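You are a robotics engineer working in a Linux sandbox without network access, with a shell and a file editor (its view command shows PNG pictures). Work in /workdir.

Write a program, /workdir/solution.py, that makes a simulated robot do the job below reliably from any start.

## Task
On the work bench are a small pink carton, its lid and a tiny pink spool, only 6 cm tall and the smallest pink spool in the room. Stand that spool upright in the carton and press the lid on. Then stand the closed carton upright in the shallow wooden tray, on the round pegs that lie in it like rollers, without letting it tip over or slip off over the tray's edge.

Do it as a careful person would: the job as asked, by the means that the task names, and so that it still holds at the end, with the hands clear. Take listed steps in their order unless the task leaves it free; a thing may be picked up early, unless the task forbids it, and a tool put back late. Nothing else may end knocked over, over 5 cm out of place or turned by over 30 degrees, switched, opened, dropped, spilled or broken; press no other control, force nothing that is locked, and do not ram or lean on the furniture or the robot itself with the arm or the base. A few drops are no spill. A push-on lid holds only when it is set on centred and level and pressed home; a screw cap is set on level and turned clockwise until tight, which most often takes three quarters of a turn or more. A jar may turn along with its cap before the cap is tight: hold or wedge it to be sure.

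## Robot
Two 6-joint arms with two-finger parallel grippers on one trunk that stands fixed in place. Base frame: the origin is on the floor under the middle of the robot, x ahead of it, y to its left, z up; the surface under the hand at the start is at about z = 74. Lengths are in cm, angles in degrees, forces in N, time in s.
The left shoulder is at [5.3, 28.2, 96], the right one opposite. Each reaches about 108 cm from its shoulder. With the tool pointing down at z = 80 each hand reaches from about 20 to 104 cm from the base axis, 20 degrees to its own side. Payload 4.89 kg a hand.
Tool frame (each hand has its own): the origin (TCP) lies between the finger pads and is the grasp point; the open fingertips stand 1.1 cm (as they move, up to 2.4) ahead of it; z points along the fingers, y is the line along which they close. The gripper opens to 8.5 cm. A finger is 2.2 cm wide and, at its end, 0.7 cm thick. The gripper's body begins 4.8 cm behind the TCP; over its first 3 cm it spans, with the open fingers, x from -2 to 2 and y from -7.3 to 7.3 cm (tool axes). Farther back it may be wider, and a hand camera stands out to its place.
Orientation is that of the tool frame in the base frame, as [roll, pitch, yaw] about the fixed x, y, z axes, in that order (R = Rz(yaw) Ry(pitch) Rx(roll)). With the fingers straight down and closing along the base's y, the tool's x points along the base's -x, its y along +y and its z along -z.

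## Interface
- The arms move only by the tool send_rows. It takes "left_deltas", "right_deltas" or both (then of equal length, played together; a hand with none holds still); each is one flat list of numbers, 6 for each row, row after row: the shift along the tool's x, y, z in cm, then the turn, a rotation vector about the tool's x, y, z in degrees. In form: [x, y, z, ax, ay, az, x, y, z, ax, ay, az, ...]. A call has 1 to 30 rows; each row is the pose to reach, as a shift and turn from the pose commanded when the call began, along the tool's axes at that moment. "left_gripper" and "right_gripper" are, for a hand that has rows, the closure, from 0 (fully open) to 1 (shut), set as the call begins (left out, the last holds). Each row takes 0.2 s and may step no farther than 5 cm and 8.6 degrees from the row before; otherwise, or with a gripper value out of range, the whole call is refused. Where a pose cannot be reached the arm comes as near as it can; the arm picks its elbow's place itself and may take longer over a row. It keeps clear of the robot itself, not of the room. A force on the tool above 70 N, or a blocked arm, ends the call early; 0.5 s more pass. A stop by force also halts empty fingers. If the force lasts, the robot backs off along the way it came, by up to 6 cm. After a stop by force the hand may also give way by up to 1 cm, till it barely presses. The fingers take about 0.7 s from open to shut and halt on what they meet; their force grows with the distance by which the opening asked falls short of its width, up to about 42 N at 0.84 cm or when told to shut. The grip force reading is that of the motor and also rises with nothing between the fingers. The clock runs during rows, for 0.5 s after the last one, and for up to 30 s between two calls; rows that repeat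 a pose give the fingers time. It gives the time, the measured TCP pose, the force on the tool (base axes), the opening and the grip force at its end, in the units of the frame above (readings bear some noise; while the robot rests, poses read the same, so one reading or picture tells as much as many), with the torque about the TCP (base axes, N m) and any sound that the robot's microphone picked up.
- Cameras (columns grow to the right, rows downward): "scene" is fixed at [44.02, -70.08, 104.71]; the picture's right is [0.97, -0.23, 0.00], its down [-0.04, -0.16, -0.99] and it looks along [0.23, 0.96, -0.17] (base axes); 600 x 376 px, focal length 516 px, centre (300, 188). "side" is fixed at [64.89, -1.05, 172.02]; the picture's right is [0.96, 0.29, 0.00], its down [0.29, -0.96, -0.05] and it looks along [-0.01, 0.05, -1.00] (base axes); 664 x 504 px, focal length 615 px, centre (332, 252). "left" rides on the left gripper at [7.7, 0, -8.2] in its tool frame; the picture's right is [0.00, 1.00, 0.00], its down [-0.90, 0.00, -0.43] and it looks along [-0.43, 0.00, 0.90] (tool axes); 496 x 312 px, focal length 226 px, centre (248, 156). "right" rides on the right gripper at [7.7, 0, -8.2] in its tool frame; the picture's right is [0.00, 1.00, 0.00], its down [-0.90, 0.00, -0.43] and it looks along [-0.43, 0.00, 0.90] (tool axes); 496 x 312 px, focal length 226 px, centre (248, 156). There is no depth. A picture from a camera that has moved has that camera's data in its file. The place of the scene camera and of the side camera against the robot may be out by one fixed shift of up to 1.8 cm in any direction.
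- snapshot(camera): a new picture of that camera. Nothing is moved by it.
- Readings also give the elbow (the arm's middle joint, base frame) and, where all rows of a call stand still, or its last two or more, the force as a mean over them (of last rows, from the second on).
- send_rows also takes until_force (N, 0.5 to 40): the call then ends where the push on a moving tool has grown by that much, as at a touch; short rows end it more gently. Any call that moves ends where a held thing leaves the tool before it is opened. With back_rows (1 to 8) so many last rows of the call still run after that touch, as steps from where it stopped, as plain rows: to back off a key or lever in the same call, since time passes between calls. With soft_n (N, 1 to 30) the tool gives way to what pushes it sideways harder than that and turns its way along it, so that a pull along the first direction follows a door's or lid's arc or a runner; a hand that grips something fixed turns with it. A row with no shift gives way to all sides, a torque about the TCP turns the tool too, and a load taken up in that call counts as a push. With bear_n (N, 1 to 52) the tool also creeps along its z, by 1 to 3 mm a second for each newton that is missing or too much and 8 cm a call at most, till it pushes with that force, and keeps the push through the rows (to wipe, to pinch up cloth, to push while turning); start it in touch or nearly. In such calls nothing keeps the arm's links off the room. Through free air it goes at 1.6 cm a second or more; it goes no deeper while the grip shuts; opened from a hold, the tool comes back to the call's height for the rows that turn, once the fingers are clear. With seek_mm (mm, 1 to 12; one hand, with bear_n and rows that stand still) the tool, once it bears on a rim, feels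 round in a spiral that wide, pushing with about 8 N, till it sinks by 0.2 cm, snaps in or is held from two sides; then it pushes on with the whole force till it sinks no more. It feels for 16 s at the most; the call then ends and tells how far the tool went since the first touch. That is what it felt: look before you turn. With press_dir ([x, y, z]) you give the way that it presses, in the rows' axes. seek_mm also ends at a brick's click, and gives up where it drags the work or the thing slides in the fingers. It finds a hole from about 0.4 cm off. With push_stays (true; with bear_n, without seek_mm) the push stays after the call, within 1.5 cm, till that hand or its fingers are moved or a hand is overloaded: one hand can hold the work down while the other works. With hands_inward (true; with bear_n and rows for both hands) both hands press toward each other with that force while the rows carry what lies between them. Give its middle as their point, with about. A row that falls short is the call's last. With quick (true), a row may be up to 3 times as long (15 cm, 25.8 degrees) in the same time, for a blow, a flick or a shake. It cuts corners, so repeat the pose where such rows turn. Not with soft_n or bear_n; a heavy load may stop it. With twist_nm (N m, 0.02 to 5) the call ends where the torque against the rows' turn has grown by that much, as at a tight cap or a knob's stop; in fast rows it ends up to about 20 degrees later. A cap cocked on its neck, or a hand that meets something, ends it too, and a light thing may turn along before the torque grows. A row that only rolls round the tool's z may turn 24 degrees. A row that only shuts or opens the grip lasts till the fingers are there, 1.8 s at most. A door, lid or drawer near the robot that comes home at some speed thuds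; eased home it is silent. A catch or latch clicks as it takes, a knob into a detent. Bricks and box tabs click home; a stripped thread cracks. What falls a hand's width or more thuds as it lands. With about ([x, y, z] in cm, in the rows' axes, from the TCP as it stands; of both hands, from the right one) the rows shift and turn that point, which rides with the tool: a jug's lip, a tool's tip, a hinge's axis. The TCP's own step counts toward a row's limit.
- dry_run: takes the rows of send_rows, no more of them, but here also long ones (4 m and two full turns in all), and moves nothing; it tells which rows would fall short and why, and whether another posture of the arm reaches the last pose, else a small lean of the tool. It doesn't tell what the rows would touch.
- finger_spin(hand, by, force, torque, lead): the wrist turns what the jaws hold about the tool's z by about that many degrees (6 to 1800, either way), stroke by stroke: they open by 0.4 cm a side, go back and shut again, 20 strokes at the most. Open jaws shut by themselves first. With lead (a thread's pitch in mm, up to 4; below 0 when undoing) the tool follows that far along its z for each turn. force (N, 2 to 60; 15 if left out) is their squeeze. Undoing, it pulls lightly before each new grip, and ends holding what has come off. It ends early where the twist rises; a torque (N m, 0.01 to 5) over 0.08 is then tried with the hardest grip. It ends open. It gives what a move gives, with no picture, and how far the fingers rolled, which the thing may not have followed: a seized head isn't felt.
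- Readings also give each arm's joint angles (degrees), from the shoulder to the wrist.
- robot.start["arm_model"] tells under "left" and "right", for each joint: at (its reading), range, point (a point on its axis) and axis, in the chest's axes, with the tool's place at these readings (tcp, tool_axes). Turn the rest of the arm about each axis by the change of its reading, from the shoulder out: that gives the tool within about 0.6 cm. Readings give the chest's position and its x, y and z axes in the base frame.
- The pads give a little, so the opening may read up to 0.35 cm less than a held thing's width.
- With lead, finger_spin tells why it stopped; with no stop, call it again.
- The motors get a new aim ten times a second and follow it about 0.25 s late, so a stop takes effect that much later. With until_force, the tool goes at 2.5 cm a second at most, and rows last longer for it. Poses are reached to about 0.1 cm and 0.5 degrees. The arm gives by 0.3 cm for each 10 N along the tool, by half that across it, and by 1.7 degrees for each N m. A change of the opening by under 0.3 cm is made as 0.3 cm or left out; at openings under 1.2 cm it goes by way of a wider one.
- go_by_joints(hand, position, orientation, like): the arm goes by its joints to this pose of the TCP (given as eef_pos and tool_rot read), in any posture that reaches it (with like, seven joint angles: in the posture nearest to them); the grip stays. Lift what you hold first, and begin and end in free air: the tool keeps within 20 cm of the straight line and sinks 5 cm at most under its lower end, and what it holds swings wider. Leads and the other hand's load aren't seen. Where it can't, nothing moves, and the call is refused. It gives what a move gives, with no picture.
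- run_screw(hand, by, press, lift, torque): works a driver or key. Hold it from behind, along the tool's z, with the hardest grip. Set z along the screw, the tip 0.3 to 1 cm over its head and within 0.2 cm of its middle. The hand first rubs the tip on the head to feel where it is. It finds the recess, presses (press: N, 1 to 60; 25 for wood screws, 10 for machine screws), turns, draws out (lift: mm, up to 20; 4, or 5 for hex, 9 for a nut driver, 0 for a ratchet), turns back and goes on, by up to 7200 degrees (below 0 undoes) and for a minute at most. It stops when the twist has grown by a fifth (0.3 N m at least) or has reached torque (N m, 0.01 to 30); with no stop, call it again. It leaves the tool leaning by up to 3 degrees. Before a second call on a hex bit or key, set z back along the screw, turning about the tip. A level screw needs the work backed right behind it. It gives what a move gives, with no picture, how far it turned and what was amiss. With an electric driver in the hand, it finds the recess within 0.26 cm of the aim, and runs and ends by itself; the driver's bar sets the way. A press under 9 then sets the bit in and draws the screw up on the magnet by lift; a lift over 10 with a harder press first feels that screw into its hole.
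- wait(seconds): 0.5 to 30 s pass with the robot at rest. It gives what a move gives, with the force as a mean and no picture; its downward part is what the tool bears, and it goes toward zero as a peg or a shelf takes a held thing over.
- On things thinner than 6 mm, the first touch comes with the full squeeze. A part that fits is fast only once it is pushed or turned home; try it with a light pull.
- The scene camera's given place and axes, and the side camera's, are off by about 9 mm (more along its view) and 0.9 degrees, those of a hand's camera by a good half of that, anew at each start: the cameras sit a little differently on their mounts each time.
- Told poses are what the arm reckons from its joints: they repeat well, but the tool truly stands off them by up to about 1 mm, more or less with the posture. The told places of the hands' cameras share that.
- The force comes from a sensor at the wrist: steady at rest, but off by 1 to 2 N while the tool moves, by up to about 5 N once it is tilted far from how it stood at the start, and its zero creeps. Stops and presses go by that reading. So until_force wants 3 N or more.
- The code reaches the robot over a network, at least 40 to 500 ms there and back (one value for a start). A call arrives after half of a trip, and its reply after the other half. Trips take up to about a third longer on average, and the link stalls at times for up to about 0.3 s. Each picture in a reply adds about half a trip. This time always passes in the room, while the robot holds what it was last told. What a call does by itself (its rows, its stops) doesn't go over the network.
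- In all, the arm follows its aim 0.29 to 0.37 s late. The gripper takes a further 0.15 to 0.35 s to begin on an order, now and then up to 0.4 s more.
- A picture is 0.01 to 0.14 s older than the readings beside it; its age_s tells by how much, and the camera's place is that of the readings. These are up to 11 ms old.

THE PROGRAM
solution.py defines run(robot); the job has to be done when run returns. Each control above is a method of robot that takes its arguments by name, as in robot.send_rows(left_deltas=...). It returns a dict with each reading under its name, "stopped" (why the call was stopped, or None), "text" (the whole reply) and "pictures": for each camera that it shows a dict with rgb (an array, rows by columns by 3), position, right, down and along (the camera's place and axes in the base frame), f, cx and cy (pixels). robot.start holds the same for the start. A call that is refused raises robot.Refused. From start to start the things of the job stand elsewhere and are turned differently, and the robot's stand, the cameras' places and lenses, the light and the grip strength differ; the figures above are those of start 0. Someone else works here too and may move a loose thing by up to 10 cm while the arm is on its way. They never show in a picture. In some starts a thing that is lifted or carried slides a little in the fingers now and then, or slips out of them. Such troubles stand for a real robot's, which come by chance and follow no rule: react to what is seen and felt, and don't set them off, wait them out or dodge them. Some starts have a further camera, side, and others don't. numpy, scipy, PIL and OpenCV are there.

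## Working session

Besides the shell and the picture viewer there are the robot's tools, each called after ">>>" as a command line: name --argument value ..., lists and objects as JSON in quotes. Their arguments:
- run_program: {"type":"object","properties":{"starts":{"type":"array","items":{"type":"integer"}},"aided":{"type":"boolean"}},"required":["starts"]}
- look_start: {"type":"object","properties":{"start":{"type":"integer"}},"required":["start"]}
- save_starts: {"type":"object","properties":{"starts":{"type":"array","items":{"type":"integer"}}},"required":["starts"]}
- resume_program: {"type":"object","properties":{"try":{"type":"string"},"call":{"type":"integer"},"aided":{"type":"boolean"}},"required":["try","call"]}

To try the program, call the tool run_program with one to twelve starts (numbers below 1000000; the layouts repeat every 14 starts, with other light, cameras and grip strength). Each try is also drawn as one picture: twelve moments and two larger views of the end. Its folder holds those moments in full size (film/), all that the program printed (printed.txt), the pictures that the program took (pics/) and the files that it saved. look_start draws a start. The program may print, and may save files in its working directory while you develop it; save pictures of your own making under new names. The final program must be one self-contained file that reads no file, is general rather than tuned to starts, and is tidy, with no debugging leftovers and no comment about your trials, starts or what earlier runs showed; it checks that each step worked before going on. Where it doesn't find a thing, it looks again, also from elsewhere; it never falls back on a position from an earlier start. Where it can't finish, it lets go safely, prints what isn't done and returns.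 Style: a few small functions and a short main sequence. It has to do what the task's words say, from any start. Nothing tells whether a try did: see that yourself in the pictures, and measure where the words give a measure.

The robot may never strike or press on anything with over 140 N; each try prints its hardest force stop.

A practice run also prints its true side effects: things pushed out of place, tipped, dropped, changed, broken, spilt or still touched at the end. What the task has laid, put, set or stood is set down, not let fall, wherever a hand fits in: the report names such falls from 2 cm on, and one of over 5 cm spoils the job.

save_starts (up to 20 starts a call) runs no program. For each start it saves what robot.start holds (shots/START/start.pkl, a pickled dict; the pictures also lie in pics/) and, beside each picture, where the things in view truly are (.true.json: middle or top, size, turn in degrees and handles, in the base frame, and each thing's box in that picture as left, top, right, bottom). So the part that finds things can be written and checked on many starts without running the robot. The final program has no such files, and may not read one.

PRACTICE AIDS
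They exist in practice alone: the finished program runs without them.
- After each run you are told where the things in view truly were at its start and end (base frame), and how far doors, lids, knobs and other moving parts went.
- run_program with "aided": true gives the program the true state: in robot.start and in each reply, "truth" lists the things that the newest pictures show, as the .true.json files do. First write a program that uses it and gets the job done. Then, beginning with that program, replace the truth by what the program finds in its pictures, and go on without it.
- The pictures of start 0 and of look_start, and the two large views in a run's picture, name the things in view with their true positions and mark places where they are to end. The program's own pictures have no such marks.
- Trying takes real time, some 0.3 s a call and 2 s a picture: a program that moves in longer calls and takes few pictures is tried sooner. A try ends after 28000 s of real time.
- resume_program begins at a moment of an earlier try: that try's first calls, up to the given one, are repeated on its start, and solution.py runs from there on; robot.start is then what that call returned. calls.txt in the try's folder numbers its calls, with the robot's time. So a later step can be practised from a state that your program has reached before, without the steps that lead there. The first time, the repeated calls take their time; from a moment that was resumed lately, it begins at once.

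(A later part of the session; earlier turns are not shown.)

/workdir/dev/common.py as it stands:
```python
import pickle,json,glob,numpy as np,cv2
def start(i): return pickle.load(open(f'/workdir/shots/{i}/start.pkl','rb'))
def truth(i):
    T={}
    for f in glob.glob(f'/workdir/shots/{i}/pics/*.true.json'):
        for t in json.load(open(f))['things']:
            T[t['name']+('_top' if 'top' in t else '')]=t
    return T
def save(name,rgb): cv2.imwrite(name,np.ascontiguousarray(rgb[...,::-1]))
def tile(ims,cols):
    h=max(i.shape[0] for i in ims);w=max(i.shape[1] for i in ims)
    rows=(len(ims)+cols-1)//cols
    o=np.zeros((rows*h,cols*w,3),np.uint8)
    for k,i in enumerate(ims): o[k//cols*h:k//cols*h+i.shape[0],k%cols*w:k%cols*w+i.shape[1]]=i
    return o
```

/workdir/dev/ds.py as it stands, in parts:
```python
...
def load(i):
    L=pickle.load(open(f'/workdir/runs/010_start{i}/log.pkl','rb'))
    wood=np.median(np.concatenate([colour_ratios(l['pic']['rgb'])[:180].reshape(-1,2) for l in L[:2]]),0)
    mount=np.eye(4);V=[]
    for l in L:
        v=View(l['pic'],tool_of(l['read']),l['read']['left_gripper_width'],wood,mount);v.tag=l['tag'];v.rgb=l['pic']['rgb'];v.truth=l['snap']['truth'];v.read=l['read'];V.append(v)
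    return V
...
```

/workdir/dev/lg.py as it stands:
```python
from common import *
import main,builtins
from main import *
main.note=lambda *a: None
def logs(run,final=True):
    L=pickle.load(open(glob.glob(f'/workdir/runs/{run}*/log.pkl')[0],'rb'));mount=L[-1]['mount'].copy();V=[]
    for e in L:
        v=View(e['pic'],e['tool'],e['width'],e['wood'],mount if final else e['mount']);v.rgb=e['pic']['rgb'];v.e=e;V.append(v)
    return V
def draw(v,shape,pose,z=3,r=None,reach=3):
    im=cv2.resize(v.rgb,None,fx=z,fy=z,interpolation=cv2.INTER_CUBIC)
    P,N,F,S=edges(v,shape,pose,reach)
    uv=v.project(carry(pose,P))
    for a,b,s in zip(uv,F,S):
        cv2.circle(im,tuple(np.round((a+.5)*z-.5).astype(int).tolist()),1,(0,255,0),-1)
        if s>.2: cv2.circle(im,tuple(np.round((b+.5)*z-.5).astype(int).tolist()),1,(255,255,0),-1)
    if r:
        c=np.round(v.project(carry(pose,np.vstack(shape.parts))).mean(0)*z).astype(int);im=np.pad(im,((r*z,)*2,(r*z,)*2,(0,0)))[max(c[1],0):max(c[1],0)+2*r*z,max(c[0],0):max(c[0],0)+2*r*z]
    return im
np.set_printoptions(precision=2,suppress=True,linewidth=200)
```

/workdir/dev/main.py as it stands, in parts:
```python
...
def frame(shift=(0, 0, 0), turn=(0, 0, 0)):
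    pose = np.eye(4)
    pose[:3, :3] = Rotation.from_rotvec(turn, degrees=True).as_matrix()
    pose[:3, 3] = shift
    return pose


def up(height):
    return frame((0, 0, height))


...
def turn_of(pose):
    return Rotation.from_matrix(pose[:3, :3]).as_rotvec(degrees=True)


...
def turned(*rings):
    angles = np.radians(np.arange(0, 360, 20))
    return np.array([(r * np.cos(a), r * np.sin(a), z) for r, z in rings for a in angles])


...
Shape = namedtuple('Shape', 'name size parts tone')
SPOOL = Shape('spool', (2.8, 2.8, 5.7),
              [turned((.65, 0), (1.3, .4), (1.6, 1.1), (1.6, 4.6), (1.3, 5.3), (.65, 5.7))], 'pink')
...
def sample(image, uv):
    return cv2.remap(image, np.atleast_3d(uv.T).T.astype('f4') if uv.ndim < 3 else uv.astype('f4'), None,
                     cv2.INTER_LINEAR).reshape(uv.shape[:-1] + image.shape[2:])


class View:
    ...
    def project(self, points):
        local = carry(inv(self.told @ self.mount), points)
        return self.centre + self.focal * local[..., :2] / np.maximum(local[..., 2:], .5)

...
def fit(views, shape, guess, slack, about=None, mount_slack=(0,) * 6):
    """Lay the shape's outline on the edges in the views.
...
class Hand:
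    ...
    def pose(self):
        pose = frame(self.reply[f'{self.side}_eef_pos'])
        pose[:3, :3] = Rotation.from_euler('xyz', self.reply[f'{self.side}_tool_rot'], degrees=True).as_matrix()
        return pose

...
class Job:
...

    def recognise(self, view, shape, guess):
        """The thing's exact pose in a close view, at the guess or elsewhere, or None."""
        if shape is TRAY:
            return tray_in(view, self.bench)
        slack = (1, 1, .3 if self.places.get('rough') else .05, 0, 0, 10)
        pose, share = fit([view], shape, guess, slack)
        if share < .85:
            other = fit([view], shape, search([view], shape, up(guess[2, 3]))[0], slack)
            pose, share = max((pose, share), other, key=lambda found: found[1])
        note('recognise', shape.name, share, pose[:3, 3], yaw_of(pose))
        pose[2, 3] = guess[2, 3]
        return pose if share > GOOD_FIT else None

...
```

View /workdir/runs/013_start32/film.png

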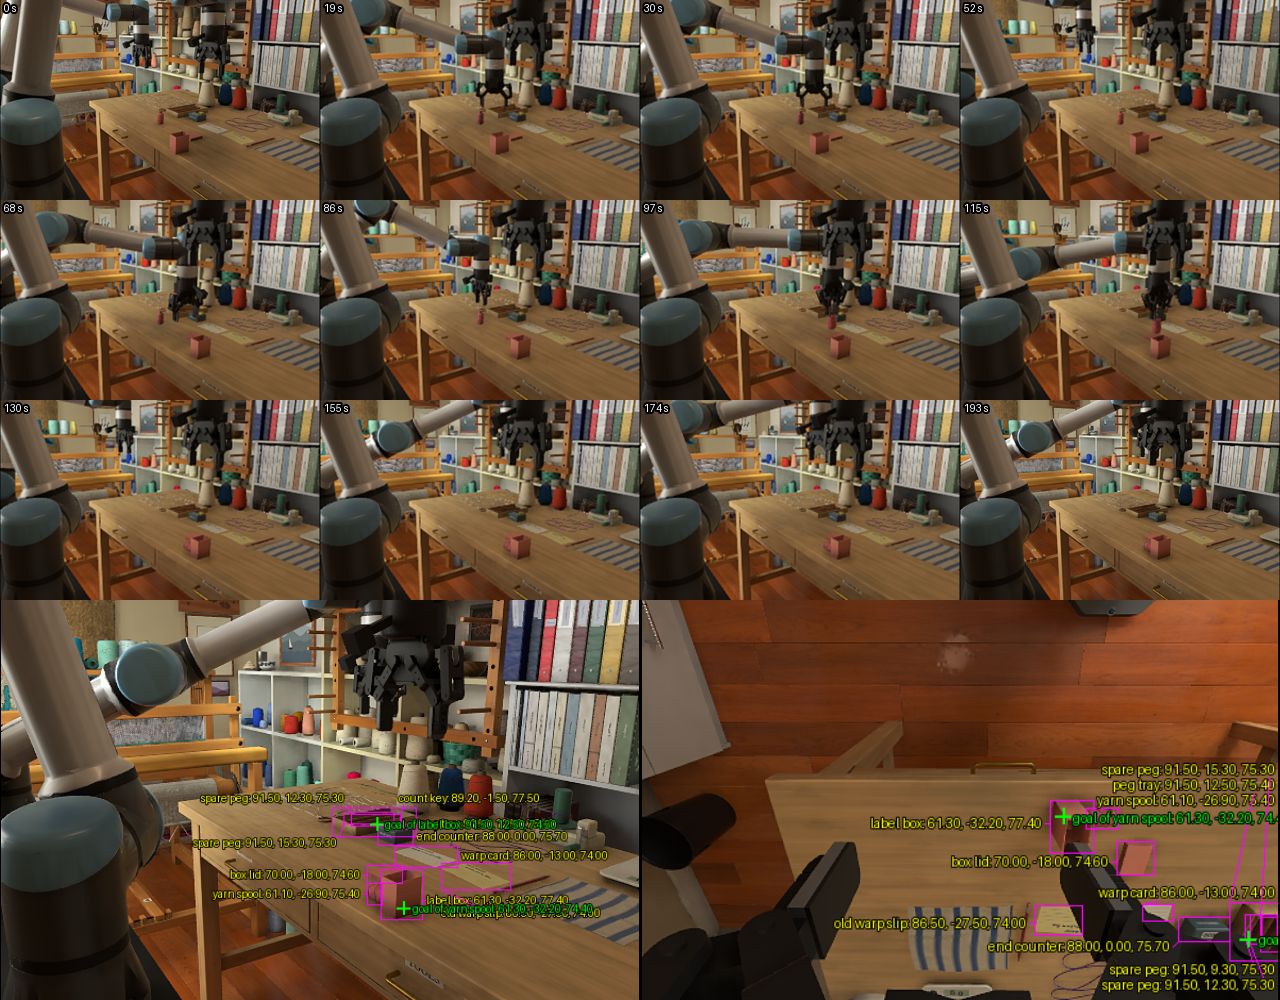

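```bash
cd /workdir && for k in 29 30 31 32 33 34 35 36 37 38 39 40; do echo "== $k $(grep -E "^recognise" runs/013_start$k/notes.txt | sed -E 's/recognise //; s/, 7[34]\.[0-9]+\] [-0-9.]+//; s/ \[/@/' | tr '\n' ';' | cut -c1-330)"; done; python - <<'EOF'
import pickle,numpy as np
s=pickle.load(open('/workdir/shots/0/start.pkl','rb'))
m=s['arm_model']['left']
for k,v in m.items(): print(k,np.round(v,2).tolist())
EOF
```

```text
== 29 lid 1.0@59.98, -13.03, 72.69] -0.56;carton 0.99@48.75, -16.31;carton 0.99@48.77, -16.33;spool 0.98@62.57, 4.13;carton 0.98@48.74, -16.34;carton 1.0@48.75, -16.37;lid 1.0@59.96, -13.07;carton 0.97@48.7, -16.37;closed carton 0.99@48.72, -16.5;closed carton 0.96@81.18, 18.65, 75.87] 89.45;
== 30 lid 1.0@64.19, -12.43;carton 0.99@55.18, -17.65;spool 0.93@58.63, 18.96;carton 1.0@55.17, -17.65;carton 1.0@55.21, -17.67;lid 1.0@65.02, -13.02;carton 0.98@55.11, -17.72;closed carton 0.98@55.17, -17.8;closed carton 0.98@86.15, 18.82, 75.97] -90.41;
== 31 lid 1.0@65.33, -12.75;carton 0.94@65.36, -2.19;spool 0.9@59.51, 18.36;carton 0.85@65.37, -2.19;carton 0.99@65.38, -2.16;lid 1.0@65.05, -12.99;carton 0.97@65.4, -2.34;closed carton 1.0@65.48, -2.35;closed carton 0.88@86.2, 18.85, 76.06] 89.55;
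== 32 lid 1.0@70.48, -18.58;carton 0.78@60.08, -30.11;carton 0.98@61.33, -32.12;carton 0.83@61.32, -32.13;spool 0.9@68.84, 4.8;carton 0.66@61.31, -32.06;carton 0.83@61.29, -32.15;carton 0.81@61.33, -32.15;spool 0.3@68.23, -15.17;spool 0.32@60.79, -25.89;carton 0.86@61.32, -32.16;spool 0.28@68.23, -15.43;spool 0.27@60.81, -25.86;
== 33 lid 1.0@65.42, -12.55;carton 0.95@74.92, 3.58;spool 0.97@62.96, 36.61;carton 0.97@74.91, 3.57;carton 0.96@74.92, 3.56;lid 1.0@65.09, -13.03;carton 0.98@74.95, 3.62;closed carton 0.99@75.11, 3.5;closed carton 0.9@86.37, 18.84, 76.05] 89.87;
== 34 lid 1.0@65.66, -12.85;carton 1.0@75.3, 6.38;spool 0.95@62.55, 32.62;carton 1.0@75.32, 6.4;carton 1.0@75.3, 6.4;lid 1.0@65.06, -12.92;carton 0.96@75.29, 6.35;closed carton 0.97@75.41, 6.41;closed carton 0.84@86.31, 18.81, 75.98] 90.18;
== 35 lid 1.0@60.16, -12.41;carton 0.94@55.57, -5.75;spool 0.95@57.08, 5.55;carton 0.86@55.62, -5.74;carton 0.96@55.56, -5.74;lid 1.0@60.01, -12.95;carton 0.87@55.57, -5.76;closed carton 1.0@55.69, -5.8;closed carton 0.97@81.27, 18.85, 76.02] 89.71;
== 36 lid 1.0@64.27, -18.45;carton 1.0@52.96, -24.25;spool 1.0@64.76, 20.0;carton 0.99@52.95, -24.23;carton 0.98@52.95, -24.23;lid 1.0@64.99, -18.02;carton 0.99@52.95, -24.14;closed carton 1.0@53.03, -24.41;closed carton 1.0@86.26, 13.8, 75.96] 90.37;
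== 37 lid 1.0@65.1, -13.19;carton 0.95@54.54, -6.95;spool 0.89@52.7, 0.32;carton 0.96@54.57, -6.95;carton 0.98@54.54, -6.94;lid 1.0@65.02, -12.97;carton 1.0@54.6, -6.96;carton 1.0@54.59, -6.97;closed carton 1.0@54.7, -7.06;closed carton 1.0@86.37, 18.98, 75.97] -90.22;
== 38 lid 1.0@65.02, -13.22;carton 1.0@75.02, 6.03;spool 0.94@65.41, 10.27;carton 1.0@75.01, 6.01;carton 1.0@75.02, 6.04;lid 1.0@65.13, -13.08;carton 1.0@74.99, 5.86;carton 1.0@74.99, 5.86;closed carton 1.0@75.06, 5.85;closed carton 1.0@86.4, 18.86, 76.01] -90.11;
== 39 lid 1.0@64.32, -8.75, 75.06] 0.06;carton 0.96@52.35, 3.85;spool 0.98@66.6, 9.81;carton 0.99@52.28, 3.78;carton 0.99@52.32, 3.79;lid 1.0@64.95, -8.04;carton 0.98@52.27, 3.78;carton 0.99@52.23, 3.82;closed carton 1.0@52.25, 3.74;closed carton 1.0@86.28, 23.84, 75.93] 89.7;
== 40 lid 1.0@64.85, -13.0;carton 0.96@67.8, -3.43;spool 0.92@67.09, 16.94;carton 1.0@67.75, -3.38;carton 0.98@67.78, -3.36;lid 1.0@65.0, -13.0;carton 0.99@67.76, -3.33;closed carton 1.0@67.89, -3.4;closed carton 0.98@86.37, 18.81, 76.0] 90.2;
at [2.93, 1.87, 0.0, 104.32, 106.21, 89.98, 2.94]
range [[-170.0, 170.0], [-95.0, 112.0], [0.0, 0.0], [2.0, 164.0], [-66.0, 273.0], [-170.0, 170.0], [-175.0, 175.0]]
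point [[6.0, 42.0, 0.0], [5.3, 28.22, 0.0], [5.3, 28.22, 0.0], [7.35, 41.23, 42.48], [44.95, 39.31, 31.54], [44.3, 26.62, 31.54], [54.29, 26.11, 21.55]]
axis [[0.0, 0.0, -1.0], [0.05, 1.0, 0.0], [0.0, 0.0, 0.0], [0.05, 1.0, 0.0], [-0.05, -1.0, 0.0], [1.0, -0.05, 0.0], [-0.0, 0.0, 1.0]]Traceback (most recent call last):
  File "<stdin>", line 4, in <module>
    return _wrapfunc(a, 'round', decimals=decimals, out=out)
    return _wrapit(obj, method, *args, **kwds)
    result = getattr(arr, method)(*args, **kwds)
numpy._core._exceptions._UFuncOutputCastingError: Cannot cast ufunc 'multiply' output from dtype('float64') to dtype('bool') with casting rule 'same_kind'
```

```bash
cd /workdir/dev && cat > t9.py <<'EOF'
from lg import *
ims=[]
for r in (29,31,32,35,37,39):
    V=logs(f'013_start{r}')
    k=[k for k,v in enumerate(V) if v.e['held']=='spool'][0]
    v=V[k];pose=v.tool@v.e['in_hand']
    ims.append(draw(v,SPOOL,pose,4,50))
    p,q=fit([V[k-1]],SPOOL,frame([*(pose[:2,3]),pose[2,3]-4]),(1,1,.05,0,0,0))
    ims.append(draw(V[k-1],SPOOL,p,4,50))
save('m1.png',tile(ims,4))
EOF
python t9.py
```

```text
(no output)
```

View /workdir/dev/m1.png

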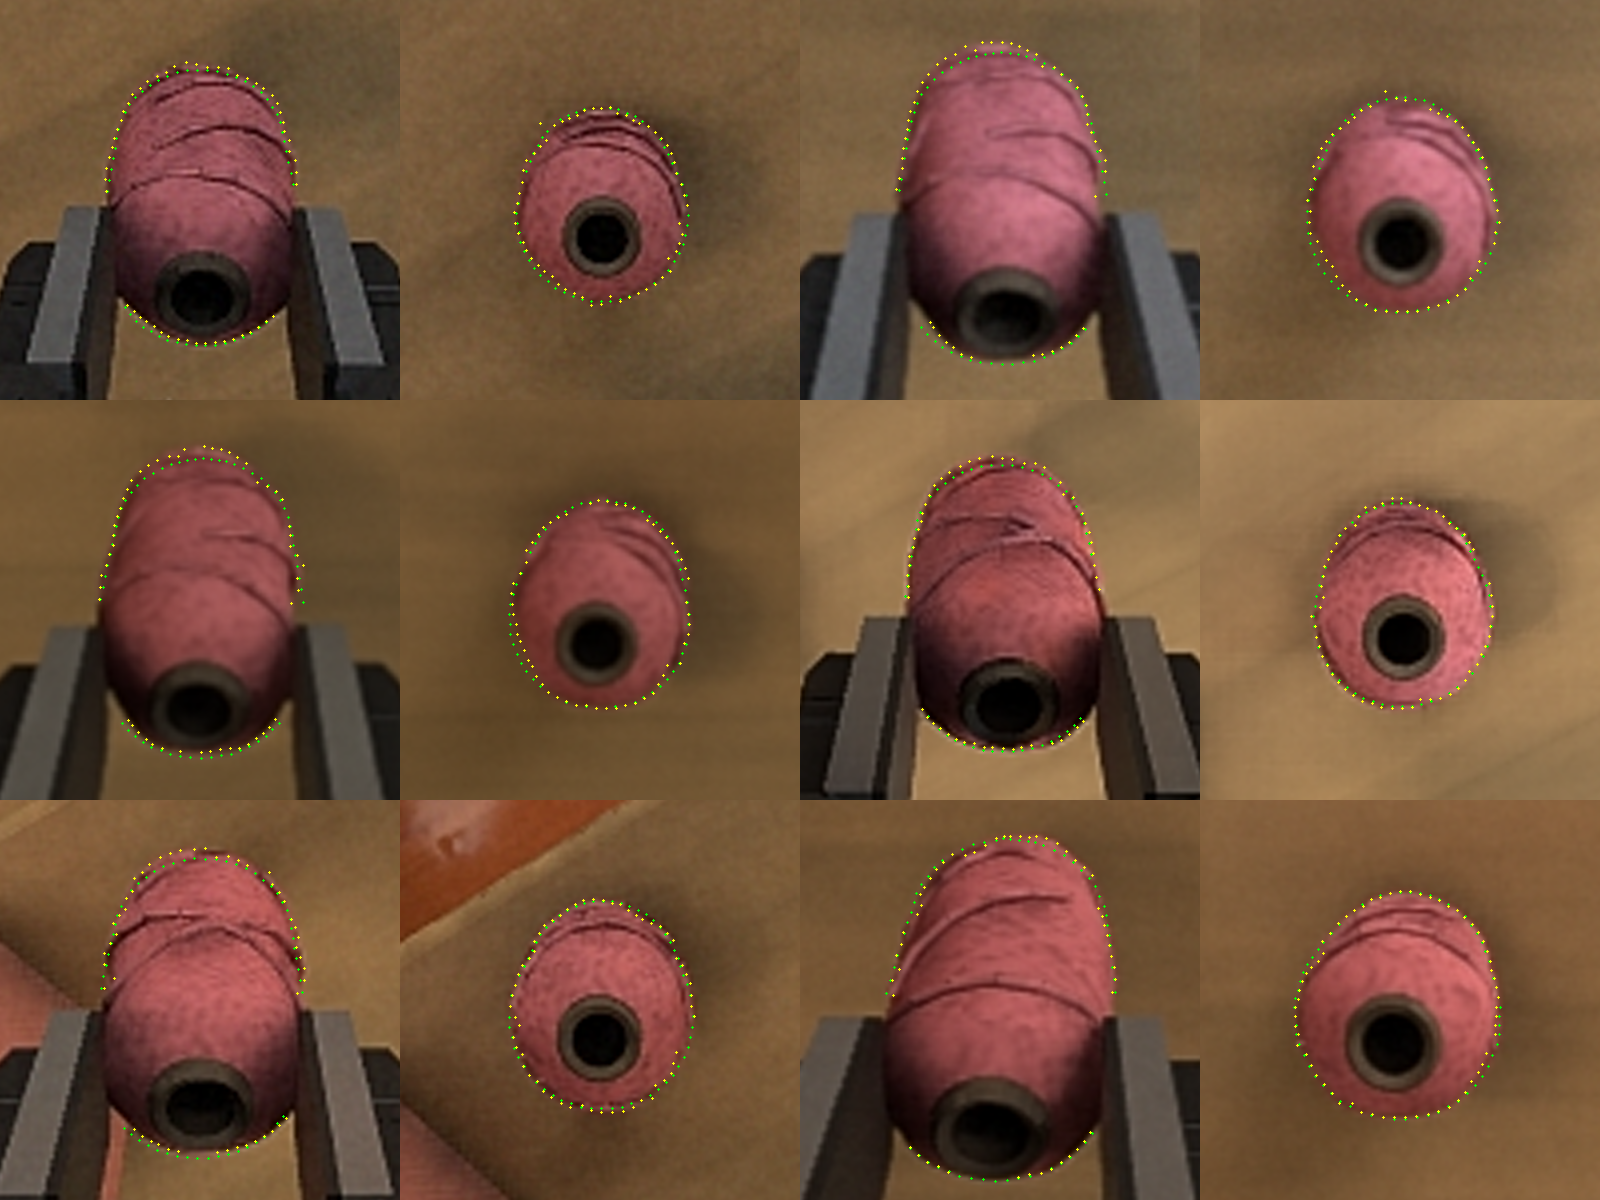

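```bash
cd /workdir/dev && cat > t10.py <<'EOF'
from lg import *
D=[]
for r in ['013_start%d'%i for i in range(29,41)]+['012_start%d'%i for i in (21,22,23,24,25,27,28)]:
    V=logs(r)
    k=[k for k,v in enumerate(V) if v.e['held']=='spool'][0]
    D.append((V[k],V[k].tool@V[k].e['in_hand'],V[k-1]))
def test(rings):
    S=Shape('spool',SPOOL.size,[turned(*rings)],'pink');main.SPOOL=S;out=[]
    for v,pose,v0 in D:
        g=frame([*(pose[:2,3]),pose[2,3]-4]);p0,q0=fit([v0],S,g,(1,1,.05,0,0,0))
        nominal=frame([*(p0[:2,3]-g[:2,3]),0])@pose
        p,q=fit([v],S,nominal,(.1,.1,.1,.3,1.5,1),v.tool@up(1.8))
        a,b=inv(v.tool)@p,inv(v.tool)@nominal
        out.append([q0,q,*(a[:3,3]-b[:3,3]),turn_of(a@inv(b))[1]])
    out=np.array(out);print(rings,'\n  ',out.mean(0),out.std(0),out[:,:2].min(0))
test(((.65, 0), (1.3, .4), (1.6, 1.1), (1.6, 4.6), (1.3, 5.3), (.65, 5.7)))
test(((.65, 0), (1.4, .3), (1.6, .9), (1.6, 4.6), (1.3, 5.3), (.65, 5.7)))
test(((.65, 0), (1.4, .3), (1.6, .9), (1.6, 4.6), (1.25, 5.25), (.65, 5.7)))
test(((1.3, .1), (1.6, .9), (1.6, 4.5), (1.25, 5.25), (.65, 5.7)))
test(((1.3, .1), (1.57, .8), (1.57, 4.6), (1.25, 5.25), (.65, 5.7)))
test(((1.4, .2), (1.6, 1), (1.6, 4.4), (1.25, 5.25), (.65, 5.7)))
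EOF
python t10.py
```

```text
((0.65, 0), (1.3, 0.4), (1.6, 1.1), (1.6, 4.6), (1.3, 5.3), (0.65, 5.7)) 
   [ 0.94  0.89  0.17  0.01 -0.02  1.51] [0.04 0.07 0.06 0.03 0.05 0.66] [0.87 0.74]
((0.65, 0), (1.4, 0.3), (1.6, 0.9), (1.6, 4.6), (1.3, 5.3), (0.65, 5.7)) 
   [0.94 0.9  0.05 0.01 0.   0.25] [0.04 0.06 0.04 0.03 0.05 0.61] [0.87 0.77]
((0.65, 0), (1.4, 0.3), (1.6, 0.9), (1.6, 4.6), (1.25, 5.25), (0.65, 5.7)) 
   [ 0.94  0.89  0.08  0.01 -0.07  1.05] [0.04 0.06 0.05 0.03 0.05 0.64] [0.87 0.77]
((1.3, 0.1), (1.6, 0.9), (1.6, 4.5), (1.25, 5.25), (0.65, 5.7)) 
   [ 0.95  0.9   0.11  0.   -0.07  1.27] [0.04 0.06 0.05 0.03 0.05 0.67] [0.87 0.77]
((1.3, 0.1), (1.57, 0.8), (1.57, 4.6), (1.25, 5.25), (0.65, 5.7)) 
   [ 0.94  0.9   0.11  0.   -0.09  1.12] [0.04 0.07 0.05 0.04 0.05 0.66] [0.87 0.76]
((1.4, 0.2), (1.6, 1), (1.6, 4.4), (1.25, 5.25), (0.65, 5.7)) 
   [ 0.95  0.9   0.08  0.   -0.06  0.8 ] [0.04 0.06 0.05 0.03 0.05 0.61] [0.87 0.76]
```

```bash
cd /workdir/dev && cat > t11.py <<'EOF'
from lg import *
ims=[]
for r in (29,30,31,32,34,35,37,38,39):
    V=logs(f'013_start{r}')
    v=V[1]
    grid=np.array([[(x,y,74.) for y in np.arange(-20,30,.5)] for x in np.arange(40,82,.5)])
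    uv=v.project(grid)
    bare=(norm(v.tint,axis=2)<.15)*(v.tone['dark']<.9)*v.free
    m=(sample(bare.astype('f4'),uv)>.5).astype('u1')
    m=cv2.medianBlur(m,3)
    room=cv2.distanceTransform(np.pad(m,1),cv2.DIST_L2,3)[1:-1,1:-1]
    i=np.unravel_index(room.argmax(),room.shape)
    print(r,v.tool[:3,3],grid[i],room.max()/2)
    im=v.rgb.copy();im[bare<.5]//=3
    cv2.circle(im,tuple(uv[i].astype(int).tolist()),4,(0,255,0),-1)
    ims.append(im)
save('m2.png',tile(ims,3))
EOF
python t11.py
```

```text
29 [ 60.02   1.98 108.05] [58. 17. 74.] 12.369352
30 [ 60.02   1.92 107.98] [64.5  4.  74. ] 14.325
31 [ 60.04   2.08 108.1 ] [68.  10.5 74. ] 9.4868
32 [ 60.06   1.96 107.89] [66.5 18.  74. ] 11.46
34 [ 59.97   2.06 108.12] [63.5 16.5 74. ] 12.657251
35 [ 59.97   1.97 107.99] [61. 18. 74.] 11.06325
37 [ 60.06   2.12 108.09] [64.5 14.  74. ] 13.513949
38 [ 59.96   1.97 108.13] [61.  -0.5 74. ] 10.505
39 [ 60.07   2.05 108.07] [60.  19.5 74. ] 9.855451
```

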